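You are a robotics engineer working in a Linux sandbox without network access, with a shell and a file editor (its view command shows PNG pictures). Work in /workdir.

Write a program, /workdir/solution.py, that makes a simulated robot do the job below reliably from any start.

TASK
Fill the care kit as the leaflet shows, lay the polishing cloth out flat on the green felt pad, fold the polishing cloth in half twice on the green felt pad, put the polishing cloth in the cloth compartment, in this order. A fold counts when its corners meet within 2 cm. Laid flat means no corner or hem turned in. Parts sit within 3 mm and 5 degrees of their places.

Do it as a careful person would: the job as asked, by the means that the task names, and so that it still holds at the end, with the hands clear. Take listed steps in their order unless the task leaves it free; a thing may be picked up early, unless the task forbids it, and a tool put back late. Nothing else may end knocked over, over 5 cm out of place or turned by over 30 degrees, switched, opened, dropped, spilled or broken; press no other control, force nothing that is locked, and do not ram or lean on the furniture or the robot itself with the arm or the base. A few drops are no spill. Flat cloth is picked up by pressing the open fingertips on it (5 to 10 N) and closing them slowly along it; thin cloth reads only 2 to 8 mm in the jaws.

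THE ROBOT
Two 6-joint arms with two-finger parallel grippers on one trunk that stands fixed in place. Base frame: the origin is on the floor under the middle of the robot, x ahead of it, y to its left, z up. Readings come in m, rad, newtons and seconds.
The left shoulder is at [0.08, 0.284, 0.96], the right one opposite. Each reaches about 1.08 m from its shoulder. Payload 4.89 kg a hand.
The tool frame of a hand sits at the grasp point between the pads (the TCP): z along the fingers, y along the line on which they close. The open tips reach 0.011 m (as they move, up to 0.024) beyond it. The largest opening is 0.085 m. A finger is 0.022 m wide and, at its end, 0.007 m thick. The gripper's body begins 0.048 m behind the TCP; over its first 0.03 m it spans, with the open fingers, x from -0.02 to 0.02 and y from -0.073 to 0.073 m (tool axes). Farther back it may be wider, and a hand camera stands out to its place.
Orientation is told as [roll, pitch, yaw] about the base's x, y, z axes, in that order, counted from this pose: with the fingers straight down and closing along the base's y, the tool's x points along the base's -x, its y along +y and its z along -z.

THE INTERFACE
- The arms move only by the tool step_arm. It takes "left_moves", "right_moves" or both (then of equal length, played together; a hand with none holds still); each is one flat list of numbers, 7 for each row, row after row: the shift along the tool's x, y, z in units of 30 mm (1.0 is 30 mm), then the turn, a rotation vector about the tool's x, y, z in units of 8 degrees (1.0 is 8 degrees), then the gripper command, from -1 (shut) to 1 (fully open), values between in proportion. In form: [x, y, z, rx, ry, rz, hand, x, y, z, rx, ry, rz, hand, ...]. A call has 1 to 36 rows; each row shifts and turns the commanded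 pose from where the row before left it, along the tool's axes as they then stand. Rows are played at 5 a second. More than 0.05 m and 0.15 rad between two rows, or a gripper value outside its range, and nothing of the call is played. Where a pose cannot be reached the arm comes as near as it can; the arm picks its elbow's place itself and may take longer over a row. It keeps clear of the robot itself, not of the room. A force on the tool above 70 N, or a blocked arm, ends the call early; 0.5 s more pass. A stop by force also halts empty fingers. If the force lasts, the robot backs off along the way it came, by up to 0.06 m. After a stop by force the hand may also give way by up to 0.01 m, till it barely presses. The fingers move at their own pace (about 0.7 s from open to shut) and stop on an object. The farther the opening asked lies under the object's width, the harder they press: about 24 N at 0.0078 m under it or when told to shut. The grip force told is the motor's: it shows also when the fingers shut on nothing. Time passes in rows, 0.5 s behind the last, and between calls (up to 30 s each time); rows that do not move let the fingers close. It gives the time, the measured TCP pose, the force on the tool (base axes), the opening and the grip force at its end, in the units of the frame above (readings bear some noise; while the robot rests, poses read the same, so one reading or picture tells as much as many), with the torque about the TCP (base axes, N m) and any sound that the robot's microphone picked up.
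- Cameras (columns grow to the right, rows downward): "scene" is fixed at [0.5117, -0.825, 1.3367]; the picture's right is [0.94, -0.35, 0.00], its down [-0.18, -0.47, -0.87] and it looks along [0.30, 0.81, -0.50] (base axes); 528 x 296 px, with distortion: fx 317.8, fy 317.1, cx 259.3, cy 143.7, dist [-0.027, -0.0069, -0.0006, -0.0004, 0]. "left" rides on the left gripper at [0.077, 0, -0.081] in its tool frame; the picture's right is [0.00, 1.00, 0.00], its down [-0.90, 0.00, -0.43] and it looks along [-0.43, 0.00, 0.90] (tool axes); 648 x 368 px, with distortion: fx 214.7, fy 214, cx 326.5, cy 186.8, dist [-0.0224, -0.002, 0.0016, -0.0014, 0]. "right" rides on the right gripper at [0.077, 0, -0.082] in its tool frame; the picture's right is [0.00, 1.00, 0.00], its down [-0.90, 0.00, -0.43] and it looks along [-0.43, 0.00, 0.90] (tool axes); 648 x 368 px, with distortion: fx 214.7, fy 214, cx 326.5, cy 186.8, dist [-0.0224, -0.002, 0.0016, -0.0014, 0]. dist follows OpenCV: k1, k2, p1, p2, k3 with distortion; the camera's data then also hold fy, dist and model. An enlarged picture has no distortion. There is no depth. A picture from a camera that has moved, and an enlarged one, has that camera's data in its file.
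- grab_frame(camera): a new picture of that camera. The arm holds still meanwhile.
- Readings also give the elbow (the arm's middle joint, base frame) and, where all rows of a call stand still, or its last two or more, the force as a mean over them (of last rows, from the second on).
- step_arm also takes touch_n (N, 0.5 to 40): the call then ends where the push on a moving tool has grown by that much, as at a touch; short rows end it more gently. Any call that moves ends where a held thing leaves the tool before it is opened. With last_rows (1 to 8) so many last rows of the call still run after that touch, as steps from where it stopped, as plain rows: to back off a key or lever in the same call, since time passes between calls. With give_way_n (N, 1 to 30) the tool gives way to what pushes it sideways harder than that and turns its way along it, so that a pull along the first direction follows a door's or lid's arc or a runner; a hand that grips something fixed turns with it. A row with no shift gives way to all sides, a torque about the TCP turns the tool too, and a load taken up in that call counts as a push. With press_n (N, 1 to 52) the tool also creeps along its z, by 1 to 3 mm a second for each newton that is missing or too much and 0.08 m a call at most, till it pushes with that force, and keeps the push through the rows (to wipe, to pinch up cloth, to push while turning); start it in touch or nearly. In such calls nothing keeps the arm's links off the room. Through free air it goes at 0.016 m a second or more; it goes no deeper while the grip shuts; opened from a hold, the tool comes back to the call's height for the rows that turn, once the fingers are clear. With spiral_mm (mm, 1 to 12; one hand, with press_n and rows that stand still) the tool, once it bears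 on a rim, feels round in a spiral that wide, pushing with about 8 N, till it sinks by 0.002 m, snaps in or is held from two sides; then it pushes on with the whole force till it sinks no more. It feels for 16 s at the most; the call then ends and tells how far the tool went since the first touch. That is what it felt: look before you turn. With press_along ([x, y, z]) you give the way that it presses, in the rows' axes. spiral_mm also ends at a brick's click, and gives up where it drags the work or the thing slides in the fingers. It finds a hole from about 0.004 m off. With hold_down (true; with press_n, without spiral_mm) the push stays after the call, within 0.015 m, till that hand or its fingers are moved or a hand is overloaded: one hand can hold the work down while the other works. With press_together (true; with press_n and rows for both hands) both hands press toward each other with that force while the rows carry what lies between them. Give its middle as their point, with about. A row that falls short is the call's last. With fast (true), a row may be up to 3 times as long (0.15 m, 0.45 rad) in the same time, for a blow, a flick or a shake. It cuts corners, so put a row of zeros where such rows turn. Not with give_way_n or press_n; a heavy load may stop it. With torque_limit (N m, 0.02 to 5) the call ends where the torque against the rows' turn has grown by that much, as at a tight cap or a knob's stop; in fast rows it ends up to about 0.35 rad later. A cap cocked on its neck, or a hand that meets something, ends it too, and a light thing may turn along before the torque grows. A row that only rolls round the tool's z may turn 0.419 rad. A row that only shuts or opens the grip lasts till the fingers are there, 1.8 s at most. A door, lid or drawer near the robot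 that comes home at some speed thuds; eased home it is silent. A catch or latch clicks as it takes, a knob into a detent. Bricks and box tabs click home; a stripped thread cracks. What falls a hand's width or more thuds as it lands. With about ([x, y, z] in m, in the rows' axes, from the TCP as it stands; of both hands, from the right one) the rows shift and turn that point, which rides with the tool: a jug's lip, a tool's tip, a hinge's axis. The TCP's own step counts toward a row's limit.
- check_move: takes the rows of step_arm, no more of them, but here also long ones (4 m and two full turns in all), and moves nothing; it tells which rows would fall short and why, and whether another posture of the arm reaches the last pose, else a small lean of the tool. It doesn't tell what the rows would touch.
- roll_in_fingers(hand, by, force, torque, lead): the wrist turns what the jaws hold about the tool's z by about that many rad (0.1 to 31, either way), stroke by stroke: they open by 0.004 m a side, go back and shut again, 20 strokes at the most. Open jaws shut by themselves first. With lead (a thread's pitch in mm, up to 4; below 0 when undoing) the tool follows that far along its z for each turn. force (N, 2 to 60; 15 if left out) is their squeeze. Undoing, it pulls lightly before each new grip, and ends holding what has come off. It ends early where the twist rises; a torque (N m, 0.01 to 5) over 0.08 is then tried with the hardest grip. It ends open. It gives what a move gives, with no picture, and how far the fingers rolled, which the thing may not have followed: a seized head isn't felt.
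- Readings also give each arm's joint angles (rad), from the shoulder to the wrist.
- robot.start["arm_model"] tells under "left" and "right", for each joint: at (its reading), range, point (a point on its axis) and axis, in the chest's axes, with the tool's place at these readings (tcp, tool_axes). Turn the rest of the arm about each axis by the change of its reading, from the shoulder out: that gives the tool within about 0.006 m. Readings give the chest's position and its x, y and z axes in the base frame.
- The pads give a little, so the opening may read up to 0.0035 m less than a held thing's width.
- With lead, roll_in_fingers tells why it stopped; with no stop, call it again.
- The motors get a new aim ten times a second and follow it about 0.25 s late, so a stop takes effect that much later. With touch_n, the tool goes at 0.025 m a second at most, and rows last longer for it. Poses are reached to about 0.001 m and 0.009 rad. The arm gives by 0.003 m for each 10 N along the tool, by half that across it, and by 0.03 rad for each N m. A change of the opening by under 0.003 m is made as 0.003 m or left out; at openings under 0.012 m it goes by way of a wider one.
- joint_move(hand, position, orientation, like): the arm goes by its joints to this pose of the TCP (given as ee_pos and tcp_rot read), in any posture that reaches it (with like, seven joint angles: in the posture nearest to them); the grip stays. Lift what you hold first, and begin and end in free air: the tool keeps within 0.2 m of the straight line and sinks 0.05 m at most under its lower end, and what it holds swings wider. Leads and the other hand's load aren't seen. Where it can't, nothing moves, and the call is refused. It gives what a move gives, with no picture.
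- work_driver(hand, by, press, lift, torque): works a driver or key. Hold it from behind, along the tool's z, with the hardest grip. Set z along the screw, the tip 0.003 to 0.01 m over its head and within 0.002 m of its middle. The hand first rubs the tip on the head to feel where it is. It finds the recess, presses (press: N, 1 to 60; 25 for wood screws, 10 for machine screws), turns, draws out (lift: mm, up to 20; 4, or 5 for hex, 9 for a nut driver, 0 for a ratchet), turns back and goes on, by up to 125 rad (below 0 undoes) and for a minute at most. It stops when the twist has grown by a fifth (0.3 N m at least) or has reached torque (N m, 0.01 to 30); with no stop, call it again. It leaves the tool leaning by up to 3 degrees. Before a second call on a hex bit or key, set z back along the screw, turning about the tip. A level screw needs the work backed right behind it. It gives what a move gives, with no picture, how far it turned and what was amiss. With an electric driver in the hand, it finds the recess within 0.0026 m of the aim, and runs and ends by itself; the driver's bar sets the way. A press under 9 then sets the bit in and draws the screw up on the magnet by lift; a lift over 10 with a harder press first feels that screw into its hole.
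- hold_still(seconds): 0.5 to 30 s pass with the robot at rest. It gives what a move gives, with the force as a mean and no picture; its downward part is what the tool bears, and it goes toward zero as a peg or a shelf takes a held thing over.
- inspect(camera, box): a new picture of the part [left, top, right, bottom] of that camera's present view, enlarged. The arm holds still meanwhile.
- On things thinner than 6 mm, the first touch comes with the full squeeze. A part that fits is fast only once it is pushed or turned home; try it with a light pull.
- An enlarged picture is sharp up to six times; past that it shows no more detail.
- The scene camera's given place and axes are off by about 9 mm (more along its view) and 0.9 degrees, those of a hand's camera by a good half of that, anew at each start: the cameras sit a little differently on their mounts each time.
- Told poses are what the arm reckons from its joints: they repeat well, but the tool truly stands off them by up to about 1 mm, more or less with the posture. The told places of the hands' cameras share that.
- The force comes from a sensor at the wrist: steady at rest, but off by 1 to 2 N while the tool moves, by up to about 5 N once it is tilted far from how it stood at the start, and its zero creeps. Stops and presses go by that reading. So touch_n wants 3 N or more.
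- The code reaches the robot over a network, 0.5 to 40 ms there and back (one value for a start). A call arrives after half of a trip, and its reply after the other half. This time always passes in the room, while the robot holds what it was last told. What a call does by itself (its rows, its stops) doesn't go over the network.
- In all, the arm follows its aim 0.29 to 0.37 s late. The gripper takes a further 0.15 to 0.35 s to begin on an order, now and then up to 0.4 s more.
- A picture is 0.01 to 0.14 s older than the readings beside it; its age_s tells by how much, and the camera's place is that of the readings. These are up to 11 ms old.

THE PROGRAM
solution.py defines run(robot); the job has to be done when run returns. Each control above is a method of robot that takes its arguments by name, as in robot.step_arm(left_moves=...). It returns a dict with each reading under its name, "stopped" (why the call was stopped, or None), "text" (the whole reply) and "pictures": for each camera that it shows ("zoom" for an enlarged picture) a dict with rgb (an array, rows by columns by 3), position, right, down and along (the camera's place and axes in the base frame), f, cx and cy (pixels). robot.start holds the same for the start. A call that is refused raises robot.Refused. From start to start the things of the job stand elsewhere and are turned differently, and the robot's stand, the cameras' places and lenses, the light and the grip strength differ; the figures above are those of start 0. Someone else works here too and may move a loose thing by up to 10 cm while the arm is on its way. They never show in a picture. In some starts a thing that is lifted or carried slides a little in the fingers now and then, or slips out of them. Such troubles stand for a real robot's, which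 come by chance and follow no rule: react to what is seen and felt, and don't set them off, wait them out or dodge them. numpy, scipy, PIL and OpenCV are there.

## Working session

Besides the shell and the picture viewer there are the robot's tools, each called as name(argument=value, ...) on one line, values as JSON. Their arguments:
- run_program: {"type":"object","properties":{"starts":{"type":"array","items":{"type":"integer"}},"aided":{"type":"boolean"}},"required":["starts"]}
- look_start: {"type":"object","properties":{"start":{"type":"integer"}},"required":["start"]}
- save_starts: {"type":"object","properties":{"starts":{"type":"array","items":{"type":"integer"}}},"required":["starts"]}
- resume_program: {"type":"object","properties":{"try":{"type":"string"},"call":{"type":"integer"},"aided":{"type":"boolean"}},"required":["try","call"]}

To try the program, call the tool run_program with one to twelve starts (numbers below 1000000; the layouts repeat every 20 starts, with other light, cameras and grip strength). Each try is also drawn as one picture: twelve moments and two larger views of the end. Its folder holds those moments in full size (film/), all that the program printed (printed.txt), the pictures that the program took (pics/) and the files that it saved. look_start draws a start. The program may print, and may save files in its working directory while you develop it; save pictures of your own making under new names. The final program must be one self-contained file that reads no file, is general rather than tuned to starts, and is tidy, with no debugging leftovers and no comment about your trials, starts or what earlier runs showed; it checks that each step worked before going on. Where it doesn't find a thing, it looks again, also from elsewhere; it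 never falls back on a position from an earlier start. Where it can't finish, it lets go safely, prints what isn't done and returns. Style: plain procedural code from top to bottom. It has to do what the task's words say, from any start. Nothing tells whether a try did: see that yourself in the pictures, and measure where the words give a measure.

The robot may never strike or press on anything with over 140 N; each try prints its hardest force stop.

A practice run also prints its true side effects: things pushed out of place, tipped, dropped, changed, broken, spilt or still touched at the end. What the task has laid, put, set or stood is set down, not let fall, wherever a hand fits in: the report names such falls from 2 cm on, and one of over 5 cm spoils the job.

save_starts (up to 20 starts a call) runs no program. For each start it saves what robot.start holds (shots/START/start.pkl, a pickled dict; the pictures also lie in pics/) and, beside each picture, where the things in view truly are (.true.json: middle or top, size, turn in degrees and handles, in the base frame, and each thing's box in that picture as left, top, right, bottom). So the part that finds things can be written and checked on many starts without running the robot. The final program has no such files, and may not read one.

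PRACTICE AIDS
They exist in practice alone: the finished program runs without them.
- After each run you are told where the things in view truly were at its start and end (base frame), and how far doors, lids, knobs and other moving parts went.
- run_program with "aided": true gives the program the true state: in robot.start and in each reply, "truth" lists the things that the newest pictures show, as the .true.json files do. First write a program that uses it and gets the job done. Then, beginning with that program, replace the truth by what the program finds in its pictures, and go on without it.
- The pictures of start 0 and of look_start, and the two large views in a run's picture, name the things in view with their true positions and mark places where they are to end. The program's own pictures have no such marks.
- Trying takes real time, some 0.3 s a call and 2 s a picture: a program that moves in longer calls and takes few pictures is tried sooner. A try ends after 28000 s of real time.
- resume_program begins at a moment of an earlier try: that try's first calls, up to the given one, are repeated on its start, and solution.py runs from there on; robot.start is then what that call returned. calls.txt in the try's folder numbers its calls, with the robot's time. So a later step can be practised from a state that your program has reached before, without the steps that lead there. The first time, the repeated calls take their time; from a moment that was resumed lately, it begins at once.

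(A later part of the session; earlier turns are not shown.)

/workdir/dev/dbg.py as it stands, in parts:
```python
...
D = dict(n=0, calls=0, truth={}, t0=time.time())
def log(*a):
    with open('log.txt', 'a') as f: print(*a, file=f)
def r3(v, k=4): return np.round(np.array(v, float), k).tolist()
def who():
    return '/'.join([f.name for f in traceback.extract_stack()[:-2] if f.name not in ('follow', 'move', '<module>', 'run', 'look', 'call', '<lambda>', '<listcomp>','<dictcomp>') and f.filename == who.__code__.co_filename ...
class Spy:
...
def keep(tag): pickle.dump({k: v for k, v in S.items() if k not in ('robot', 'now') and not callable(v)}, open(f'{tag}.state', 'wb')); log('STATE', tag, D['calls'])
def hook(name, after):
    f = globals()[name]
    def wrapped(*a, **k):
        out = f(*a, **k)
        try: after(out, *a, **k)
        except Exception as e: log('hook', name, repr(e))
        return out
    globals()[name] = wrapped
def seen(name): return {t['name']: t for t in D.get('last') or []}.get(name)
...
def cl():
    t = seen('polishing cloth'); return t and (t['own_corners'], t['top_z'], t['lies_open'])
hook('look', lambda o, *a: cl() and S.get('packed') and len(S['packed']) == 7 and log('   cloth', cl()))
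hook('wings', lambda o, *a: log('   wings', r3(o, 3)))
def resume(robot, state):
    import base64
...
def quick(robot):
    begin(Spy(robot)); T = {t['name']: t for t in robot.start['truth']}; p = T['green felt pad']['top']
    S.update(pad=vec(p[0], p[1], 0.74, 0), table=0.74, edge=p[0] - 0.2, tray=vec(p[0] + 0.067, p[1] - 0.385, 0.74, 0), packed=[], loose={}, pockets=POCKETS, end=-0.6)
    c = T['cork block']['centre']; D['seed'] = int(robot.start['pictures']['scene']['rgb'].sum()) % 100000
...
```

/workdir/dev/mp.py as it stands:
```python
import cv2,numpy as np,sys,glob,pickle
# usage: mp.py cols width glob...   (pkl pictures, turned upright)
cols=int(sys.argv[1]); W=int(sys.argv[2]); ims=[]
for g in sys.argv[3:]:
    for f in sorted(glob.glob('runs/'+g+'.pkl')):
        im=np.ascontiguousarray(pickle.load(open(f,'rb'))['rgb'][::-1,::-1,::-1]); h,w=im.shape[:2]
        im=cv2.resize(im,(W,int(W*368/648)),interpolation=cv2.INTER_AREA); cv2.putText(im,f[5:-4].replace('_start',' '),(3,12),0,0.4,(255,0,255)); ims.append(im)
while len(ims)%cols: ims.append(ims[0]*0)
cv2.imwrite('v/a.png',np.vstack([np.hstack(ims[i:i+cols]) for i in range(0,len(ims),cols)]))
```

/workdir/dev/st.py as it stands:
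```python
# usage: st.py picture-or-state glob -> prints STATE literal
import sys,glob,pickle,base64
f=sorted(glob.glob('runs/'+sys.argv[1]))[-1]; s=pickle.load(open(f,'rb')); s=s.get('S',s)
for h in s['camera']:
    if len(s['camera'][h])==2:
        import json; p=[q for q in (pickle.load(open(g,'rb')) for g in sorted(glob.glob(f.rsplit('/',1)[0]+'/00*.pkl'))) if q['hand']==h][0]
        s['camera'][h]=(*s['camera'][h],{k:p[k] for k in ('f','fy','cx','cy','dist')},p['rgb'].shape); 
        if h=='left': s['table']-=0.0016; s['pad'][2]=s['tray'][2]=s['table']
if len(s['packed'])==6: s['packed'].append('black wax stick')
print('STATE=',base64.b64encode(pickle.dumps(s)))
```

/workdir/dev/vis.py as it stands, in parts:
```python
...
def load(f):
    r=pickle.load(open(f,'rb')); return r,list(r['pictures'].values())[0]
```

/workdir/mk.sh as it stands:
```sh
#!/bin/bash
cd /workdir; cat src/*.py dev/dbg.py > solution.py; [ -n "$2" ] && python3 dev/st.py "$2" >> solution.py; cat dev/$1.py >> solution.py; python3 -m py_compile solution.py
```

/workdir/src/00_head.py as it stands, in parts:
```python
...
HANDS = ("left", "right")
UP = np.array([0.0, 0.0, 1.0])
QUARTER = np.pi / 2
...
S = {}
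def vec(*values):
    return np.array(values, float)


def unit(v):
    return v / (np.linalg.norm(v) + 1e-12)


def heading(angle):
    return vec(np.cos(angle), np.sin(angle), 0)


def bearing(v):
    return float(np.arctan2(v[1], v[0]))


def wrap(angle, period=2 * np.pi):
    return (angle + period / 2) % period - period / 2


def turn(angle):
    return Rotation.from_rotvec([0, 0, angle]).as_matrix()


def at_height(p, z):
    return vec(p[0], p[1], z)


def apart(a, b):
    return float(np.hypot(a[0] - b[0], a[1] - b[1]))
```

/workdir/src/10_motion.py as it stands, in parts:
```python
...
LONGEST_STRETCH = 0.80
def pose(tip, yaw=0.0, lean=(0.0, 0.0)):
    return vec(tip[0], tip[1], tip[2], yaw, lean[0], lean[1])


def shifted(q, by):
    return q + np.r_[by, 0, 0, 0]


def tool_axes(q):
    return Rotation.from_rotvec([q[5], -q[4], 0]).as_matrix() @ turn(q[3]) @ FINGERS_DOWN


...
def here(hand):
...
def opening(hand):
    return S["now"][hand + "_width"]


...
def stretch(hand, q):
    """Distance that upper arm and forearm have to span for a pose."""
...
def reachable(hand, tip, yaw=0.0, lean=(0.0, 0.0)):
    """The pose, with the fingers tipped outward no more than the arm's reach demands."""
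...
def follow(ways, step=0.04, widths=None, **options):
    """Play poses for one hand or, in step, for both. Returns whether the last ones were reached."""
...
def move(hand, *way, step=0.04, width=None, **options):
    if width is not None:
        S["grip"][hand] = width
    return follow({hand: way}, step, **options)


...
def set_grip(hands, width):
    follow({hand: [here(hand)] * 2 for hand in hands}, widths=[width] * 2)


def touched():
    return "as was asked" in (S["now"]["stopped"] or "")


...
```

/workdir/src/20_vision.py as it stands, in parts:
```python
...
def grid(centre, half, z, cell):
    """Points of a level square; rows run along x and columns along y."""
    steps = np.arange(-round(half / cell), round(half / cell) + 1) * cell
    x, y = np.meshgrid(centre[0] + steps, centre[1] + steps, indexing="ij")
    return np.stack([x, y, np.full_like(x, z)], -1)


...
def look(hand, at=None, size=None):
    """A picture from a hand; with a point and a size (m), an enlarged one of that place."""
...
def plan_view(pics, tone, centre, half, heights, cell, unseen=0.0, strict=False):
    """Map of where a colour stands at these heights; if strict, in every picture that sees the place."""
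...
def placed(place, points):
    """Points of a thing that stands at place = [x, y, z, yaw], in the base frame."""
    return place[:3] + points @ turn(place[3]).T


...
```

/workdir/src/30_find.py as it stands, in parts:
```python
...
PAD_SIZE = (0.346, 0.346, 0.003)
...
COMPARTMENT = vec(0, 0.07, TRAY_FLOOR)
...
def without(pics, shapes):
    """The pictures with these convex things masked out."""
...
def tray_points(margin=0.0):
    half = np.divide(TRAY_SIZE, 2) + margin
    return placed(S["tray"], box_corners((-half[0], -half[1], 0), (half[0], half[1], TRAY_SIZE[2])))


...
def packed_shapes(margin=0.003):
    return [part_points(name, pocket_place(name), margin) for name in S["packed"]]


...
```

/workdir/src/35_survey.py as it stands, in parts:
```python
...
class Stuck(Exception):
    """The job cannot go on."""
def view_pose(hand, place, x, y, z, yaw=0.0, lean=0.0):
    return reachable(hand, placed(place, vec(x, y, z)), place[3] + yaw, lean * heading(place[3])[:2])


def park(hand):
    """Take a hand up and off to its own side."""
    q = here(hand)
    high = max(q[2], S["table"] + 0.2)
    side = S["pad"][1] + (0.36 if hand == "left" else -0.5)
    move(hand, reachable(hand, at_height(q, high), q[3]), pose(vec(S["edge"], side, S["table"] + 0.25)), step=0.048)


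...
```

```bash
cd /workdir
cat > src/50_spread.py <<'E'
# ---------------------------------------------------------------- laying the cloth out

SIDE = 0.29
CELL = 0.001
SNAG_FORCE = 6


def pad_top():
    return S["table"] + PAD_SIZE[2]


def cloth_points(pic, centre, half, z):
    """The cloth on the bench, as points a millimetre apart at the height z; none if it is not there."""
    plan = plan_view(without([pic], [tray_points(0.004)] + packed_shapes()), "cloth", centre, half, [z], CELL)
    cells = grid(centre, half, z, CELL)
    labels, _ = ndimage.label(ndimage.binary_closing((plan > 0.5) & (cells[..., 0] > S["edge"] + 0.002)))
    sizes = np.bincount(labels.ravel())
    sizes[0] = 0
    return cells[(sizes > max(0.4 * sizes.max(), 0.003 / CELL ** 2))[labels]]


def area(points):
    return len(points) * CELL ** 2


def farthest(points, way):
    return points[(points @ way).argmax()]


def leftward(way):
    return np.cross(UP, way)


def corners_of(points):
    """The cloth's corners, anticlockwise from the far left one, and the width of the bluntest."""
    skew = wrap(np.radians(cv2.minAreaRect(points[:, :2].astype(np.float32) * 1000)[2]), QUARTER)
    corners, blunt = [], 0.0
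    for k in range(4):
        way = heading(skew + (k + 0.5) * QUARTER)
        corners.append(farthest(points, way))
        blunt = max(blunt, np.ptp(points[(points - corners[-1]) @ way > -0.005] @ leftward(way)))
    return np.array(corners), blunt


def look_down(hand, spot, height, size):
    """An enlarged picture of a place from straight above it, with the fingers shut."""
    move(hand, reachable(hand, vec(spot[0] + 0.1 * (0.3 - height), spot[1], S["table"] + height)), step=0.048, width=0)
    return look(hand, spot, size)


def sight_cloth():
    """The cloth, wherever it lies on the bench."""
    for x, y in ((-0.05, 0.28), (-0.05, 0.0), (0.0, 0.5)):
        move("left", view_pose("left", S["pad"], x, y, 0.27), step=0.048, width=0)
        points = cloth_points(look("left"), here("left")[:3], 0.5, S["table"] + 0.01)
        if len(points):
            return points
    raise Stuck("the cloth was not found")


def holds_cloth(hand):
    return 0.0007 < opening(hand) < 0.009


def grasp_tip(heap):
    """Take the raised corner of the heap by its faces, with the left hand."""
    outward, pitch = heading(np.radians(-139)), np.radians(38)
    near = farthest(heap, outward) - 0.04 * outward
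    close = cloth_points(look_down("left", near, 0.14, 0.2), near, 0.12, S["table"] + 0.009)
    if not len(close):
        return False
    tip = farthest(close, outward)
    yaw = bearing(heap.mean(0) - tip) + 0.1
    spot = at_height(tip, S["table"] + 0.011 * np.sin(pitch) + 0.002) + 0.011 * heading(yaw)
    q = pose(spot, yaw, pitch * heading(yaw)[:2])
    back = shifted(q, -0.04 * heading(yaw) + 0.005 * UP)
    move("left", shifted(back, 0.06 * UP), back, width=0.028)
    move("left", q, step=0.01)
    set_grip(["left"], 0)
    return holds_cloth("left")


def corner_pose(spot, yaw, slant):
    """The left hand's pose with a corner in it; the slant lets the cloth's diagonal hang straight."""
    return reachable("left", spot, yaw, -slant * heading(yaw)[:2])


def hang_before_edge(y, yaw):
    """Lift the held cloth clear and let it down before the table's edge."""
    x, low, high, start = S["edge"], S["table"] + 0.025, S["table"] + 0.38, here("left")
    lifted = 0.9 * at_height(start, S["table"] + 0.13) + 0.1 * vec(x, y, high)
    move("left", reachable("left", lifted, start[3], start[4:] / 2),
         pose(vec(x + 0.1, (start[1] + y) / 2, high), (start[3] + yaw) / 2),
         corner_pose(vec(x - 0.12, y, high), yaw, 0.8), corner_pose(vec(x - 0.12, y, low + 0.125), yaw, 0.8), step=0.035)
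    move("left", corner_pose(vec(x - 0.035, y, low), yaw, 0.8), step=0.02)


def drag(way):
    """Draw the held cloth along a way. Where it catches on the table's edge, lift it free and go on."""
    for slope in (0.7, 1.0, 1.3, 1.5):
        if move("left", *way, step=0.005, touch_n=SNAG_FORCE) or not touched():
            break
        q = here("left")
        span = max(q[0] - S["edge"], 0.03)
        freeing = [shifted(q, vec(span * np.cos(a) - span, 0, span * np.sin(a))) for a in (0.5 * slope, slope)]
        move("left", shifted(q, vec(-0.012, 0, 0.005)), *freeing, step=0.02)
        move("left", shifted(freeing[1], 0.02 * vec(np.cos(slope), 0, np.sin(slope))), step=0.005, touch_n=SNAG_FORCE)
        move("left", freeing[0], shifted(q, vec(-0.012, 0, 0)), step=0.02)
        way = [p for p in way if apart(p, way[-1]) < apart(q, way[-1])]
    return holds_cloth("left") and apart(here("left"), way[-1]) < 0.012


def wing_spans(axis):
    """How far the held cloth reaches to the right and to the left of the line along which it was drawn."""
    points = cloth_points(look("right"), S["pad"][:3] + (0, 0.08, 0), 0.36, pad_top())
    aside = (points - here("left")[:3]) @ leftward(heading(axis))
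    return -aside.min(initial=0), aside.max(initial=0)


def draw_onto_pad(yaw):
    """Draw the held cloth over the table's edge, which opens it, and swing it round square onto the pad."""
    arc = [placed(S["pad"], vec(0.118, -0.118, PAD_SIZE[2] + 0.012))]
    for k in range(8):
        arc.insert(0, at_height(arc[0] - 0.036 * heading((k - 7.5) * np.pi / 32 - 0.87), S["table"] + 0.02))
    hang_before_edge(arc[0][1], yaw)
    straight = [corner_pose(vec(S["edge"] + 0.12, *arc[0][1:]), yaw, 0.8), corner_pose(arc[0], yaw, 0.5)]
    if not drag(straight) or min(wing_spans(0)) < 0.155:
        return False
    swing = [corner_pose(arc[k], yaw - k * np.pi / 32, 0.5 - 0.05 * k) for k in range(1, 9)]
    return drag(swing) and sum(wing_spans(-QUARTER / 2)) > 0.36


def let_go(hands, width=0.03):
    set_grip(hands, width)
    follow({hand: [shifted(here(hand), 0.08 * UP - 0.015 * tool_axes(here(hand))[:, 2])] for hand in hands}, 0.03)


def lay_corner_down():
    q, ahead = here("left"), heading(-QUARTER / 2)
    low = shifted(q, 0.008 * ahead + (pad_top() + 0.008 - q[2]) * UP)
    way = [low, shifted(low, 0.016 * ahead + 0.005 * UP), shifted(low, 0.03 * ahead + 0.006 * UP),
           shifted(low, 0.02 * ahead + 0.08 * UP)]
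    follow({"left": [reachable("left", p[:3], p[3], p[4:]) for p in way]}, 0.008, widths=[0, 0.032, 0.032, 0.032])


def flat_corners():
    """The corners of the cloth if it lies flat on the pad with none of them turned in, else None."""
    points = cloth_points(look_down("left", S["pad"][:3], 0.3, 0.5), S["pad"][:3], 0.26, pad_top() + 0.001)
    if not len(points):
        return None
    corners, blunt = corners_of(points)
    sides = np.linalg.norm(corners - np.roll(corners, 1, 0), axis=1)
    return corners


def spread_cloth():
    move("right", pose(vec(S["edge"] + 0.02, S["pad"][1] - 0.22, S["table"] + 0.28), 0, (0, 0.35)), step=0.048, width=0)
    if not grasp_tip(sight_cloth()):
        raise Stuck("no corner")
    for attempt in range(6):
        if draw_onto_pad(QUARTER if attempt % 2 else 0.2 - QUARTER):
            break
    lay_corner_down()
    return flat_corners()


E
cat > src/60_fold.py <<'E'
# ---------------------------------------------------------------- folding the cloth and putting it away

STRIP_SKEW = np.radians(15)


def pinch_pose(hand, spot, yaw, lean):
    """The pose for a pinch of flat cloth; it leans only in the plane of the pads, as far as reach demands."""
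    while True:
        q = pose(spot + 0.011 * abs(np.sin(lean)) * UP + 0.02 * lean * heading(yaw), yaw, lean * heading(yaw)[:2])
        outward = np.sign((spot - S["base"][hand]) @ heading(yaw))
        if stretch(hand, shifted(q, 0.03 * UP)) < LONGEST_STRETCH or abs(lean) > 0.6:
            return q
        lean += 0.03 * outward


def pinch(poses, width=0.04):
    """Press the open fingertips on the flat cloth and shut them slowly. Returns whether all hands hold it."""
    follow({hand: [reachable(hand, q[:3] + 0.07 * UP, q[3], q[4:]), shifted(q, 0.01 * UP)]
            for hand, q in poses.items()}, widths=[width] * 2)
    for hand, q in poses.items():
        move(hand, shifted(q, 0.004 * UP), shifted(q, -0.01 * UP), step=0.004, touch_n=3)
    follow({hand: [shifted(here(hand), -0.0027 * UP)] * 8 for hand in poses}, widths=[*np.linspace(width, 0, 7), 0])
    return all(holds_cloth(hand) for hand in poses)


def hem_middle(points, a, b):
    """The middle of the hem between two corners that follow each other anticlockwise."""
    along = unit(b - a)
    return farthest(points[np.abs((points - (a + b) / 2) @ along) < 0.001], -leftward(along))


def fold_once(corners):
    """Lift the cloth by the middles of its side hems, so that it hangs double, and lay it down.

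    It is turned on the way, so that an end of the strip juts out over the table's edge.
    """
    far_left, near_left, near_right, far_right = at_height(corners[0], pad_top()), *corners[1:]
    poses = {}
    for hand, a, b, lean in (("left", corners[0], corners[1], 0.0), ("right", corners[2], corners[3], 0.2)):
        inward = leftward(unit(b - a))
        poses[hand] = pinch_pose(hand, at_height((a + b) / 2 + 0.015 * inward, pad_top()), bearing(inward), lean)
    if not pinch(poses):
        return False
    spy_pinch()
    start = {hand: here(hand) for hand in HANDS}
    span, angle = apart(start["left"], start["right"]), bearing(start["left"] - start["right"])

    def pair(middle, skew):
        both = {}
        for hand, side in (("left", 0.5), ("right", -0.5)):
            lean = turn(skew - angle)[:2, :2] @ start[hand][4:]
            both[hand] = reachable(hand, middle + side * span * heading(skew), start[hand][3] + skew - angle, lean)
        return both

    first = (start["left"] + start["right"])[:3] / 2
    back = leftward(heading(STRIP_SKEW))
    y = np.clip(0.15, S["pad"][1] - 0.05, S["pad"][1] + 0.05) - 0.1
    last = vec(S["edge"] + 0.021, y, pad_top()) + span / 2 * heading(STRIP_SKEW)
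    over = last + 0.17 * back
    lifting = [pair(first + (over - first) * share + height * UP, angle + (STRIP_SKEW - angle) * turned)
               for share, height, turned in [(0.05, 0.08, 0)] + [(0.2 + 0.1 * k, 0.17, k / 8) for k in range(9)]]
    laying = [pair(last + behind * back + height * UP, STRIP_SKEW)
              for behind, height in ((0.17, 0.135), (0.14, 0.125), (0.08, 0.08), (0, 0.008))]
    for way, step in ((lifting, 0.02), (laying, 0.015)):
        follow({hand: [both[hand] for both in way] for hand in HANDS}, step)
    held = all(holds_cloth(hand) for hand in HANDS)
    let_go(HANDS)
    return held


def sight_strip():
    spot = S["pad"][:3] + (-0.05, np.clip(0.15 - S["pad"][1], -0.05, 0.05), 0)
    return cloth_points(look_down("left", spot, 0.26, 0.42), spot, 0.24, pad_top() + 0.002)


def fold_again(strip):
    """Take the end of the strip that juts out by its faces and turn it over onto the other end."""
    skew = wrap(np.radians(cv2.minAreaRect(strip[:, :2].astype(np.float32) * 1000)[2]), QUARTER)
    along, across = heading(skew), heading(skew + QUARTER)
    line = strip[np.abs(strip @ across - (strip @ across).max() + 0.045) < 0.001]
    far = at_height(farthest(line, along), pad_top())
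    length = (far[0] - S["edge"] + 0.008) / along[0]
    bite = SIDE - length

    def at(behind, height, lean):
        return reachable("left", far - behind * along + height * UP, skew - QUARTER, lean * along[:2])

    move("left", at(length + 0.02, 0.16, 0.5), at(length + 0.06, 0.1, 0.9), at(length + 0.06, -0.015, 1.35), width=0.064)
    move("left", at(length - 0.003, -0.015, 1.35), step=0.02)
    closing = [at(length - 0.003 * (1 - k), 0.005 - 0.02 * (1 - k), 1.35) for k in (0.2, 0.4, 0.6, 0.8, 1, 1, 1)]
    follow({"left": closing}, widths=[0.05, 0.037, 0.024, 0.011, 0, 0, 0])
    if not holds_cloth("left"):
        return False
    end = bite + 0.008
    hinge, radius = (length + end) / 2, (length - end) / 2
    way = [at(hinge + share * radius * np.cos(a), 0.009 + share * radius * np.sin(a), lean) for a, share, lean in (
        (0.4, 1, 1.0), (0.8, 1, 0.7), (1.2, 1, 0.35), (1.57, 1, 0), (1.95, 0.98, -0.15), (2.35, 0.96, -0.2),
        (2.75, 0.97, -0.1), (3.1, 1, 0))]
    move("left", *way, step=0.02)
    held = holds_cloth("left")
    let_go(["left"], 0.04)
    return held


def sight_packet():
    spot = S["pad"][:3] + (0, np.clip(0.15 - S["pad"][1], -0.05, 0.05), 0)
    return cloth_points(look_down("left", spot, 0.22, 0.36), spot, 0.2, pad_top() + 0.008)


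def stow_cloth(packet):
    """Take the folded cloth by its second fold and lay it in its compartment."""
    far_left, near_left, near_right, far_right = corners_of(packet)[0]
    along = leftward(unit(near_right - near_left))
    across, yaw = leftward(along), bearing(along) + QUARTER
    middle = ((packet @ across).max() + (packet @ across).min()) / 2
    nose = at_height(farthest(packet[np.abs(packet @ across - middle) < 0.001], -along), pad_top())
    pitch, width = np.radians(35), 0.034
    tip = nose + 0.0115 * along + 0.0125 * UP
    q = pose(tip, yaw, pitch * along[:2])
    move("right", shifted(q, 0.12 * UP - 0.05 * along), shifted(q, 0.01 * UP - 0.012 * along), shifted(q, -0.012 * along), width=width)
    q = shifted(q, 0.008 * along)
    move("right", q, step=0.005)
    follow({"right": [shifted(q, k * (0.008 * along - 0.002 * UP)) for k in (0.25, 0.5, 0.75, 1, 1, 1)]},
           widths=width * vec(0.75, 0.5, 0.25, 0, 0, 0))
    if not holds_cloth("right"):
        return False
    ahead = heading(wrap(S["tray"][3], np.pi))
    floor = placed(S["tray"], COMPARTMENT)

    def at(x, height, lean):
        return reachable("right", floor + x * ahead + height * UP, bearing(ahead) + QUARTER, lean * ahead[:2])

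    q = here("right")
    move("right", pose(q[:3] + 0.02 * along + 0.08 * UP, yaw, 0.3 * along[:2]),
         reachable("right", q[:3] + 0.07 * along + 0.19 * UP, yaw, 0.1 * along[:2]), step=0.02)
    move("right", at(0.07, 0.21, 0.1), step=0.025)
    move("right", at(0.072, 0.145, 0.1), at(0.052, 0.128, 0.2), at(0.008, 0.085, 0.3), at(-0.056, 0.015, 0.3), step=0.015)
    held = holds_cloth("right")
    let_go(["right"], 0.025)
    return held


E
cat >> dev/dbg.py <<'E'
def gaps(t):
    c = np.array(t['own_corners']); d = np.linalg.norm(c[:, None] - c, axis=-1) * 1000
    return sorted(np.round(d[np.triu_indices(4, 1)]).astype(int).tolist())
def spy_pinch():
    for h in HANDS:
        pic = look(h); t = seen('polishing cloth')
        if t: log('   pinch', h, r3(sorted(np.linalg.norm(np.array(t['own_corners']) - here(h)[:3], axis=1))[:2], 3))
hook('wing_spans', lambda o, *a: log('   spans', r3(o, 3)))
hook('corners_of', lambda o, p: log('   corners', r3(o[0][:, :2], 3), 'blunt', round(o[1], 3), 'area', round(area(p) / SIDE ** 2, 3)))
E
python3 - <<'E'
import re
s=open('/workdir/dev/dbg.py').read()
s=s.replace("hook('wings', lambda o, *a: log('   wings', r3(o, 3)))\n","")
s=s.replace("hook('look', lambda o, *a: cl() and S.get('packed') and len(S['packed']) == 7 and log('   cloth', cl()))","hook('cloth_points', lambda o, *a: cl() and log('   cloth', cl(), gaps(seen('polishing cloth'))))")
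s=s.replace("'look', 'call',","'look', 'call', 'wrapped',")
open('/workdir/dev/dbg.py','w').write(s)
E
cat > dev/r_cloth.py <<'E'
def run(robot):
    quick(robot)
    c = spread_cloth(); keep('flat')
    print('fold1', fold_once(c)); park('right')
    s = sight_strip(); keep('strip'); print(cl(), gaps(seen('polishing cloth')))
    print('fold2', fold_again(s))
    p = sight_packet(); keep('packet'); print(cl(), gaps(seen('polishing cloth')))
    park('left')
    print('stow', stow_cloth(p))
    look_down('right', placed(S['tray'], COMPARTMENT), 0.2, 0.3); print(cl(), gaps(seen('polishing cloth')))
    print(S['now']['t'], round(time.time() - D['t0']))
E
./mk.sh r_cloth && python3 - <<'E'
import json,glob
for s in range(20):
    T={}
    for f in glob.glob(f'/workdir/shots/{s}/pics/*.true.json'): T.update({t['name']:t for t in json.load(open(f))['things']})
    p=T['green felt pad']['top']; ys=[t['centre'][1] for n,t in T.items() if 'centre' in t and 'cloth' not in n and 'tray' not in n]
    print(s,p[:2],round(max(ys)-p[1],3),T['polishing cloth']['own_corners'][1])
E
```

```text
0 [0.845, 0.215] -0.223 [0.845, 0.498, 0.75]
1 [0.845, 0.215] -0.216 [0.79, 0.495, 0.749]
2 [0.845, 0.165] -0.215 [0.835, 0.468, 0.756]
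3 [0.795, 0.165] -0.221 [0.695, 0.467, 0.749]
4 [0.795, 0.115] -0.219 [0.786, 0.383, 0.749]
5 [0.795, 0.115] -0.207 [0.709, 0.412, 0.75]
6 [0.795, 0.165] -0.22 [0.729, 0.48, 0.75]
7 [0.795, 0.165] -0.232 [0.721, 0.362, 0.749]
8 [0.845, 0.165] -0.241 [0.766, 0.43, 0.749]
9 [0.795, 0.065] -0.242 [0.664, 0.324, 0.751]
10 [0.795, 0.115] -0.21 [0.764, 0.425, 0.755]
11 [0.795, 0.215] -0.283 [0.707, 0.512, 0.748]
12 [0.795, 0.115] -0.221 [0.669, 0.364, 0.75]
13 [0.795, 0.115] -0.245 [0.748, 0.313, 0.749]
14 [0.795, 0.115] -0.24 [0.657, 0.356, 0.751]
15 [0.795, 0.115] -0.235 [0.759, 0.416, 0.75]
16 [0.795, 0.115] -0.211 [0.69, 0.456, 0.749]
17 [0.795, 0.115] -0.218 [0.728, 0.344, 0.75]
18 [0.795, 0.115] -0.244 [0.779, 0.367, 0.75]
19 [0.845, 0.165] -0.208 [0.858, 0.377, 0.748]
```

run_program(starts=[0,9], aided=true)

```text
start 0: the program ran to its end; ended at 120 s after 43 calls; force stops 0; side effects: none; picture: runs/038_start0/film.png
truly, at the start (base frame, m): cork block middle [0.742, -0.123, 0.755], turned 178.0 degrees; wax tin middle [0.687, -0.008, 0.756], turned -85.0 degrees; wax brush middle [0.757, -0.22, 0.77], turned -63.0 degrees; oil bottle middle [0.757, -0.307, 0.786], turned -105.0 degrees; yellow wax stick middle [0.7, -0.277, 0.771], turned -88.0 degrees; red wax stick middle [0.686, -0.15, 0.771], turned 168.0 degrees; black wax stick middle [0.776, -0.425, 0.771], turned 149.0 degrees; polishing cloth middle [0.948, 0.533, 0.757], its own corners [[0.846, 0.575, 0.741], [0.845, 0.498, 0.75], [1.034, 0.529, 0.741], [0.968, 0.628, 0.742]], 30% lying open; green felt pad top [0.845, 0.215, 0.743], turned -90.0 degrees; cloth compartment top [0.912, -0.1, 0.746], turned -90.0 degrees; care kit tray middle [0.912, -0.17, 0.757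], turned -90.0 degrees
truly, at the end (base frame, m): cork block middle [0.742, -0.123, 0.755], turned 178.0 degrees; wax tin middle [0.687, -0.008, 0.756], turned -85.0 degrees; wax brush middle [0.757, -0.22, 0.77], turned -63.0 degrees; oil bottle middle [0.757, -0.307, 0.786], turned -105.0 degrees; yellow wax stick middle [0.7, -0.277, 0.771], turned -88.0 degrees; red wax stick middle [0.686, -0.15, 0.771], turned 168.0 degrees; black wax stick middle [0.776, -0.425, 0.771], turned 149.0 degrees; polishing cloth middle [0.852, 0.174, 0.753], its own corners [[0.87, 0.249, 0.744], [0.982, 0.105, 0.753], [0.715, 0.103, 0.744], [0.879, 0.259, 0.745]], 42% lying open; green felt pad top [0.845, 0.215, 0.743], turned -90.0 degrees; cloth compartment top [0.912, -0.1, 0.746], turned -90.0 degrees; care kit tray middle [0.912, -0.17, 0.757], turned -90.0 degrees; leaflet middle [1.145, -0.18, 0.873], turned -94.0 degrees
fold1 False
([[0.87, 0.249, 0.744], [0.982, 0.105, 0.753], [0.716, 0.102, 0.744], [0.879, 0.259, 0.745]], 0.781, 0.42) [13, 183, 185, 213, 226, 266]
fold2 False
([[0.87, 0.249, 0.744], [0.982, 0.105, 0.753], [0.716, 0.102, 0.744], [0.879, 0.259, 0.745]], 0.781, 0.42) [13, 183, 185, 213, 226, 266]
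stow False
([[0.87, 0.249, 0.744], [0.982, 0.105, 0.753], [0.715, 0.103, 0.744], [0.879, 0.259, 0.745]], 0.78, 0.42) [13, 183, 185, 213, 226, 267]
120.1 316

start 9: the program ran to its end; ended at 181 s after 60 calls; force stops 0; side effects: none; picture: runs/038_start9/film.png
truly, at the start (base frame, m): cork block middle [0.683, -0.308, 0.755], turned -81.0 degrees; wax tin middle [0.653, -0.19, 0.756], turned -100.0 degrees; wax brush middle [0.663, -0.402, 0.77], turned 107.0 degrees; oil bottle middle [0.723, -0.177, 0.786], turned -174.0 degrees; yellow wax stick middle [0.704, -0.62, 0.771], turned 46.0 degrees; red wax stick middle [0.72, -0.23, 0.771], turned -95.0 degrees; black wax stick middle [0.698, -0.546, 0.771], turned -170.0 degrees; polishing cloth middle [0.758, 0.36, 0.756], its own corners [[0.654, 0.396, 0.743], [0.664, 0.324, 0.751], [0.854, 0.337, 0.741], [0.802, 0.465, 0.741]], 30% lying open; green felt pad top [0.795, 0.065, 0.743], turned -90.0 degrees; cloth compartment top [0.862, -0.25, 0.746], turned -90.0 degrees; care kit tray middle [0.862, -0.32, 0.757], turned -90.0 degrees
truly, at the end (base frame, m): cork block middle [0.683, -0.308, 0.755], turned -81.0 degrees; wax tin middle [0.653, -0.19, 0.756], turned -100.0 degrees; wax brush middle [0.663, -0.402, 0.77], turned 107.0 degrees; oil bottle middle [0.723, -0.177, 0.786], turned -174.0 degrees; yellow wax stick middle [0.704, -0.62, 0.771], turned 46.0 degrees; red wax stick middle [0.72, -0.23, 0.771], turned -95.0 degrees; black wax stick middle [0.698, -0.546, 0.771], turned -170.0 degrees; polishing cloth middle [0.864, -0.246, 0.749], its own corners [[0.941, -0.175, 0.748], [0.94, -0.182, 0.755], [0.92, -0.174, 0.747], [0.926, -0.175, 0.748]],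 27% lying open; green felt pad top [0.795, 0.065, 0.743], turned -90.0 degrees; cloth compartment top [0.862, -0.25, 0.746], turned -90.0 degrees; care kit tray middle [0.862, -0.32, 0.757], turned -90.0 degrees; leaflet middle [1.152, -0.283, 0.873], turned -90.0 degrees
fold1 True
([[0.566, 0.137, 0.722], [0.566, 0.128, 0.714], [0.839, 0.206, 0.744], [0.843, 0.21, 0.745]], 0.759, 0.49) [6, 12, 282, 286, 287, 291]
fold2 True
([[0.848, 0.209, 0.746], [0.846, 0.206, 0.753], [0.839, 0.206, 0.744], [0.843, 0.21, 0.745]], 0.779, 0.26) [5, 6, 8, 9, 10, 11]
stow True
([[0.941, -0.175, 0.748], [0.94, -0.182, 0.755], [0.92, -0.174, 0.747], [0.926, -0.175, 0.748]], 0.765, 0.27) [6, 10, 15, 17, 21, 23]
181.3 631
```

```bash
cd /workdir && cut -c1-250 runs/038_start0/log.txt | head -40; echo; cut -c1-250 runs/038_start9/log.txt | sed -n '9,200p'; python3 dev/mp.py 4 350 '038_start0/00[3-9]*' '038_start9/00[3-9]*' '038_start9/01*'
```

```text
#1 t=1.6 spread_cloth r q=[0.665, -0.0048, 1.02, 0.0011, -0.0055, 0.345] F=[0.0, 0.3, 0.0] w=0.0  
#2 t=3.9 spread_cloth/sight_cloth l q=[0.7947, 0.4953, 1.0099, -0.003, 0.003, 0.002] F=[-0.2, -0.5, -0.2] w=0.0  
#3 PIC 001_sight_cloth left
   cloth ([[0.846, 0.575, 0.741], [0.845, 0.498, 0.75], [1.034, 0.529, 0.741], [0.968, 0.628, 0.742]], 0.802, 0.3) [78, 119, 133, 179, 192, 194]
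#4 t=5.6 grasp_tip/look_down l q=[0.8996, 0.5302, 0.8803, 0.007, -0.005, -0.0] F=[-0.5, -0.5, 0.1] w=0.0  
#5 PIC 002_look_down left
   cloth ([[0.846, 0.575, 0.741], [0.845, 0.498, 0.75], [1.034, 0.529, 0.741], [0.968, 0.628, 0.742]], 0.802, 0.3) [78, 119, 133, 179, 192, 194]
#6 t=8.9 spread_cloth/grasp_tip l q=[0.8301, 0.4821, 0.7534, 0.7553, 0.4885, 0.4541] F=[0.0, -0.3, 0.1] w=0.0281  
#7 t=10.4 spread_cloth/grasp_tip l q=[0.8588, 0.5094, 0.7493, 0.7553, 0.4831, 0.4526] F=[-0.1, 0.4, 0.2] w=0.0281  
#8 t=12.0 grasp_tip/set_grip l q=[0.8588, 0.5094, 0.7492, 0.7553, 0.4831, 0.4526] F=[0.2, 0.3, 0.4] w=0.0017  
#9 t=19.8 draw_onto_pad/hang_before_edge l q=[0.5258, 0.3639, 0.8898, -1.3667, -0.164, 0.781] F=[1.5, 1.7, 1.7] w=0.0017  
#10 t=22.0 draw_onto_pad/hang_before_edge l q=[0.6094, 0.3643, 0.7646, -1.3729, -0.157, 0.7906] F=[1.0, 1.5, 1.6] w=0.0017  
#11 t=29.9 draw_onto_pad/drag l q=[0.7856, 0.3636, 0.7595, -1.367, -0.1506, 0.7286] F=[0.5, 1.5, 1.4] w=0.0017  
#12 t=34.3 draw_onto_pad/drag l q=[0.8791, 0.3643, 0.7592, -1.3715, -0.1004, 0.4878] F=[0.4, 0.9, 1.2] w=0.0017  
#13 PIC 003_wing_spans right
   cloth ([[0.705, 0.549, 0.741], [0.878, 0.37, 0.779], [0.701, 0.162, 0.744], [0.635, 0.355, 0.609]], 0.779, 0.72) [245, 245, 252, 275, 297, 387]
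   spans [0.199, 0.188]
#14 t=42.3 draw_onto_pad/drag l q=[0.9519, 0.2218, 0.7604, -1.8101, 0.1, 0.2577] F=[-0.3, 0.5, 0.3] w=0.0017  
#15 t=48.5 draw_onto_pad/drag l q=[0.9632, 0.0962, 0.7562, -2.1523, 0.224, 0.0188] F=[-0.4, 0.0, -0.4] w=0.0017  
#16 PIC 004_wing_spans right
   cloth ([[0.998, 0.35, 0.744], [0.968, 0.109, 0.773], [0.696, 0.132, 0.744], [0.71, 0.37, 0.744]], 0.773, 0.85) [238, 245, 275, 289, 368, 372]
   spans [0.165, 0.201]
#17 t=52.7 spread_cloth/lay_corner_down l q=[0.9835, 0.0769, 0.8306, -2.1528, 0.3542, -0.0274] F=[-0.7, 0.1, -0.6] w=0.0317  
#18 t=56.9 flat_corners/look_down l q=[0.8445, 0.2152, 1.0396, -0.002, 0.002, -0.0] F=[0.2, -0.4, 0.1] w=0.0  
#19 PIC 005_look_down left
   cloth ([[1.004, 0.342, 0.744], [0.989, 0.056, 0.758], [0.703, 0.118, 0.744], [0.718, 0.363, 0.744]], 0.773, 0.89) [245, 287, 287, 293, 375, 410]
   corners [[1.008, 0.348], [0.72, 0.369], [0.707, 0.121], [1.001, 0.055]] blunt 0.013 area 0.96
STATE flat 19
#20 t=60.5 fold_once/pinch l q=[0.8628, 0.3433, 0.7528, -1.644, 0.0, 0.0] F=[-0.1, 0.1, 0.2] w=0.0399  
#20 t=60.5 fold_once/pinch r q=[0.8588, 0.1088, 0.7566, 1.3513, 0.0681, 0.283] F=[-0.3, -0.1, 0.3] w=0.0399  
#21 t=62.0 fold_once/pinch l q=[0.8627, 0.3438, 0.7444, -1.642, 0.0, 0.0] F=[-0.4, -0.3, 1.3] w=0.0399 stopped in row 5 (left hand): the force on the tool changed by as much as was asked; the c 
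#22 t=63.6 fold_once/pinch r q=[0.8588, 0.1086, 0.7464, 1.3506, 0.0664, 0.2833] F=[0.1, -0.1, 1.1] w=0.0399 stopped in row 5 (right hand): the force on the tool changed by as much as was asked; the  
#23 t=71.9 fold_once/pinch l q=[0.8625, 0.3439, 0.7456, -1.643, 0.0002, 0.003] F=[-2.5, -0.4, 7.5] w=0.002  
#23 t=71.9 fold_once/pinch r q=[0.8588, 0.1088, 0.7482, 1.3507, 0.0654, 0.2836] F=[-1.2, 0.1, 5.5] w=0.0073  
#24 PIC 006_spy_pinch left
   pinch left [0.13, 0.132]
#25 PIC 007_spy_pinch right
   pinch right [0.126, 0.141]
#26 t=73.6 fold_once l q=[0.8567, 0.3458, 0.8192, -1.643, -0.0018, 0.0031] F=[-0.1, -0.5, -0.8] w=0.002 stopped in row 5 (right hand): the held thing left the tool; the commanded pose is now the 
#26 t=73.6 fold_once r q=[0.8525, 0.1103, 0.8181, 1.3513, 0.061, 0.2825] F=[-0.5, 0.8, -0.5] w=0.0 stopped in row 5 (right hand): the held thing left the tool; the commanded pose is now the 

#7 t=9.4 spread_cloth/grasp_tip l q=[0.6754, 0.3275, 0.7486, 0.397, 0.6124, 0.254] F=[0.0, 0.6, -0.3] w=0.0279  
#8 t=11.1 grasp_tip/set_grip l q=[0.6754, 0.3275, 0.7486, 0.3956, 0.6131, 0.2524] F=[-0.2, 0.5, -0.3] w=0.0016  
#9 t=18.5 draw_onto_pad/hang_before_edge l q=[0.4754, 0.2129, 0.8891, -1.3607, -0.1644, 0.786] F=[0.8, 0.2, -2.6] w=0.0016  
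#10 t=20.8 draw_onto_pad/hang_before_edge l q=[0.5602, 0.2141, 0.7649, -1.3757, -0.157, 0.7824] F=[1.3, 0.6, -2.5] w=0.0016  
#11 t=28.7 draw_onto_pad/drag l q=[0.7394, 0.2133, 0.7605, -1.3688, -0.1389, 0.7188] F=[0.3, 0.2, -2.8] w=0.0016  
#12 t=33.0 draw_onto_pad/drag l q=[0.8277, 0.2138, 0.7616, -1.3703, -0.0947, 0.4889] F=[-0.8, 0.2, -1.8] w=0.0016  
#13 PIC 003_wing_spans right
   cloth ([[0.617, 0.386, 0.743], [0.827, 0.216, 0.768], [0.649, 0.0, 0.744], [0.585, 0.188, 0.589]], 0.768, 0.69) [252, 253, 271, 281, 302, 387]
   spans [0.21, 0.167]
#14 t=41.1 draw_onto_pad/drag l q=[0.9015, 0.0715, 0.7599, -1.8121, 0.1278, 0.2417] F=[-0.5, 0.5, -0.8] w=0.0016  
#15 t=47.4 draw_onto_pad/drag l q=[0.9125, -0.0537, 0.7549, -2.1577, 0.2971, -0.0528] F=[-0.2, 0.6, 0.0] w=0.0016  
#16 PIC 004_wing_spans right
   cloth ([[0.912, 0.217, 0.747], [0.914, -0.05, 0.76], [0.641, -0.061, 0.744], [0.622, 0.215, 0.744]], 0.765, 0.93) [267, 274, 277, 290, 388, 395]
   spans [0.189, 0.171]
#17 t=55.5 draw_onto_pad/hang_before_edge l q=[0.5181, 0.1874, 1.1191, 1.1966, 0.0007, -0.641] F=[0.6, 1.8, 1.5] w=0.0016  
#18 t=58.4 draw_onto_pad/hang_before_edge l q=[0.4744, 0.2148, 0.8886, 1.5693, 0.0011, -0.796] F=[0.2, 2.1, 1.9] w=0.0016  
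#19 t=60.8 draw_onto_pad/hang_before_edge l q=[0.5606, 0.2148, 0.7646, 1.5667, -0.0002, -0.801] F=[0.6, 1.9, 1.2] w=0.0016  
#20 t=68.7 draw_onto_pad/drag l q=[0.7403, 0.2144, 0.7604, 1.5765, 0.0009, -0.738] F=[-0.6, 2.0, 1.6] w=0.0016  
#21 t=73.0 draw_onto_pad/drag l q=[0.828, 0.2153, 0.7598, 1.5725, -0.0047, -0.499] F=[-0.8, 1.2, 1.5] w=0.0016  
#22 PIC 005_wing_spans right
   cloth ([[0.621, 0.031, 0.744], [0.828, 0.213, 0.767], [0.633, 0.421, 0.741], [0.581, 0.224, 0.577]], 0.767, 0.67) [258, 262, 277, 286, 312, 390]
   spans [0.185, 0.195]
#23 t=81.0 draw_onto_pad/drag l q=[0.9022, 0.0723, 0.7602, 1.1352, -0.0697, -0.2699] F=[-0.6, 0.6, 0.8] w=0.0016  
#24 t=87.3 draw_onto_pad/drag l q=[0.9142, -0.0524, 0.7559, 0.7898, 0.1959, -0.2213] F=[-0.7, 0.4, 1.4] w=0.0016  
#25 PIC 006_wing_spans right
   cloth ([[0.646, 0.008, 0.744], [0.91, -0.055, 0.761], [0.954, 0.231, 0.744], [0.67, 0.265, 0.741]], 0.767, 0.92) [258, 272, 286, 290, 380, 400]
   spans [0.14, 0.224]
#26 t=91.6 spread_cloth/lay_corner_down l q=[0.9346, -0.0725, 0.8309, 0.7899, 0.3177, -0.2873] F=[-0.4, 0.9, 0.6] w=0.0324  
#27 t=94.0 flat_corners/look_down l q=[0.7948, 0.0652, 1.04, -0.003, -0.0, -0.005] F=[-0.2, -0.6, 0.3] w=0.0  
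#28 PIC 007_look_down left
   cloth ([[0.649, 0.001, 0.744], [0.931, -0.064, 0.752], [0.958, 0.226, 0.744], [0.675, 0.262, 0.742]], 0.758, 0.93) [262, 285, 290, 291, 382, 415]
   corners [[0.954, 0.219], [0.674, 0.26], [0.646, 0.0], [0.931, -0.069]] blunt 0.014 area 0.96
STATE flat 28
#29 t=97.8 fold_once/pinch l q=[0.8119, 0.2262, 0.7541, -1.71, -0.0037, 0.0025] F=[0.1, 0.0, 0.6] w=0.04  
#29 t=97.8 fold_once/pinch r q=[0.7937, -0.017, 0.7556, 1.3348, 0.0484, 0.193] F=[0.4, -0.4, 0.8] w=0.04  
#30 t=99.4 fold_once/pinch l q=[0.8119, 0.2246, 0.7436, -1.719, 0.003, -0.0004] F=[-0.9, 0.3, 1.1] w=0.04 stopped in row 5 (left hand): the force on the tool changed by as much as was asked; the c 
#31 t=101.0 fold_once/pinch r q=[0.7931, -0.0156, 0.7465, 1.334, 0.0467, 0.1934] F=[-0.2, -0.7, 1.1] w=0.04 stopped in row 5 (right hand): the force on the tool changed by as much as was asked; the  
#32 t=109.9 fold_once/pinch l q=[0.8123, 0.2246, 0.745, -1.719, 0.0057, 0.0042] F=[-0.7, 0.1, 6.5] w=0.002  
#32 t=109.9 fold_once/pinch r q=[0.7927, -0.0153, 0.7471, 1.334, 0.0474, 0.1964] F=[-2.1, -0.1, 8.0] w=0.0068  
#33 PIC 008_spy_pinch left
   pinch left [0.129, 0.134]
#34 PIC 009_spy_pinch right
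   pinch right [0.131, 0.134]
#35 t=115.9 fold_once l q=[0.8038, 0.2431, 0.9085, -2.944, 0.0067, -0.0078] F=[-0.5, 0.5, 0.0] w=0.002  
#35 t=115.9 fold_once r q=[0.5726, 0.1794, 0.9095, 0.1057, 0.2002, 0.0183] F=[0.8, -0.6, -0.6] w=0.0016  
#36 t=120.6 fold_once l q=[0.8472, 0.077, 0.7509, -2.942, 0.0063, -0.0059] F=[-0.6, -0.1, 1.4] w=0.002  
#36 t=120.6 fold_once r q=[0.6157, 0.0148, 0.7519, 0.1057, 0.2041, 0.0286] F=[-0.1, 0.7, 3.1] w=0.0016  
#37 t=122.3 let_go/set_grip l q=[0.8479, 0.077, 0.7501, -2.942, 0.0063, -0.0059] F=[-0.6, -0.5, 0.7] w=0.03  
#37 t=122.3 let_go/set_grip r q=[0.6157, 0.0146, 0.7509, 0.1068, 0.2021, 0.0197] F=[0.4, -0.2, 0.0] w=0.0296  
#38 t=123.9 fold_once/let_go l q=[0.8475, 0.0769, 0.8456, -2.942, 0.0063, -0.0059] F=[-0.2, -0.4, 0.2] w=0.03  
#38 t=123.9 fold_once/let_go r q=[0.6121, 0.0133, 0.8454, 0.1068, 0.2021, 0.0197] F=[0.8, -0.7, -0.1] w=0.0296  
#39 t=127.2 park r q=[0.595, -0.4356, 0.9879, -0.0, -0.002, 0.005] F=[-0.1, -0.4, -0.3] w=0.0296  
#40 t=132.3 sight_strip/look_down l q=[0.7497, 0.1153, 1.0003, -0.003, -0.002, 0.002] F=[-0.1, -0.5, -0.1] w=0.0  
#41 PIC 010_look_down left
   cloth ([[0.566, 0.137, 0.722], [0.566, 0.128, 0.714], [0.839, 0.206, 0.744], [0.843, 0.21, 0.745]], 0.759, 0.49) [6, 12, 282, 286, 287, 291]
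STATE strip 41
#42 t=137.2 fold_again l q=[0.5281, 0.0936, 0.7284, -1.3238, 1.3097, 0.3316] F=[1.0, 4.2, -1.7] w=0.0636  
#43 t=138.7 fold_again l q=[0.5904, 0.1083, 0.7275, -1.3276, 1.3115, 0.3283] F=[1.0, 3.8, -2.2] w=0.0636  
#44 t=140.8 fold_again l q=[0.5871, 0.1087, 0.7481, -1.324, 1.3069, 0.3221] F=[1.6, 3.0, -2.6] w=0.002  
#45 t=146.3 fold_again l q=[0.824, 0.1674, 0.7574, -1.325, -0.0024, 0.0015] F=[-0.5, -0.2, 0.6] w=0.002  
#46 t=148.0 let_go/set_grip l q=[0.824, 0.1674, 0.7574, -1.325, -0.0024, 0.0015] F=[-0.9, -0.3, 0.7] w=0.04  
#47 t=149.5 fold_again/let_go l q=[0.8237, 0.1674, 0.8525, -1.325, -0.0005, 0.0019] F=[-0.8, 0.1, 0.4] w=0.04  
#48 t=152.2 sight_packet/look_down l q=[0.8027, 0.1144, 0.9601, 0.003, 0.003, 0.0] F=[-0.3, 0.1, -0.1] w=0.0  
#49 PIC 011_look_down left
   cloth ([[0.848, 0.209, 0.746], [0.846, 0.206, 0.753], [0.839, 0.206, 0.744], [0.843, 0.21, 0.745]], 0.779, 0.26) [5, 6, 8, 9, 10, 11]
STATE packet 49
#50 t=154.9 park l q=[0.5954, 0.4252, 0.9899, 0.002, 0.0, -0.002] F=[-0.3, -0.6, 0.2] w=0.0  
   corners [[0.845, 0.204], [0.703, 0.184], [0.73, 0.037], [0.87, 0.065]] blunt 0.014 area 0.26
#51 t=159.8 stow_cloth r q=[0.7121, 0.109, 0.7568, 1.7494, 0.6039, 0.1112] F=[0.8, -0.3, 3.4] w=0.0335  
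#52 t=161.3 stow_cloth r q=[0.7289, 0.1126, 0.7569, 1.76, 0.5913, 0.1132] F=[-4.2, -2.0, 8.3] w=0.0341  
#53 t=163.2 stow_cloth r q=[0.7414, 0.1138, 0.7508, 1.7486, 0.6072, 0.1037] F=[1.1, -0.7, 0.7] w=0.0032  
#54 t=166.2 stow_cloth r q=[0.8103, 0.125, 0.9404, 1.7526, 0.1949, 0.0891] F=[0.5, -0.4, -0.2] w=0.0029  
#55 t=170.1 stow_cloth r q=[0.9316, -0.2493, 0.9551, 1.5711, 0.101, -0.001] F=[0.4, -0.9, 0.1] w=0.0029  
#56 t=174.6 stow_cloth r q=[0.8059, -0.2494, 0.7605, 1.5702, 0.298, 0.0049] F=[0.5, 0.1, 0.5] w=0.0029  
#57 t=176.3 let_go/set_grip r q=[0.8059, -0.2495, 0.7605, 1.5702, 0.298, 0.0049] F=[0.4, 0.2, -0.1] w=0.0248  
#58 t=177.8 stow_cloth/let_go r q=[0.8017, -0.249, 0.8554, 1.5702, 0.298, 0.0049] F=[0.9, 0.0, 0.7] w=0.0248  
#59 t=181.3 look_down r q=[0.8715, -0.2498, 0.9397, -0.0, 0.0, -0.002] F=[-0.3, -0.7, -0.4] w=0.0  
#60 PIC 012_look_down right
```

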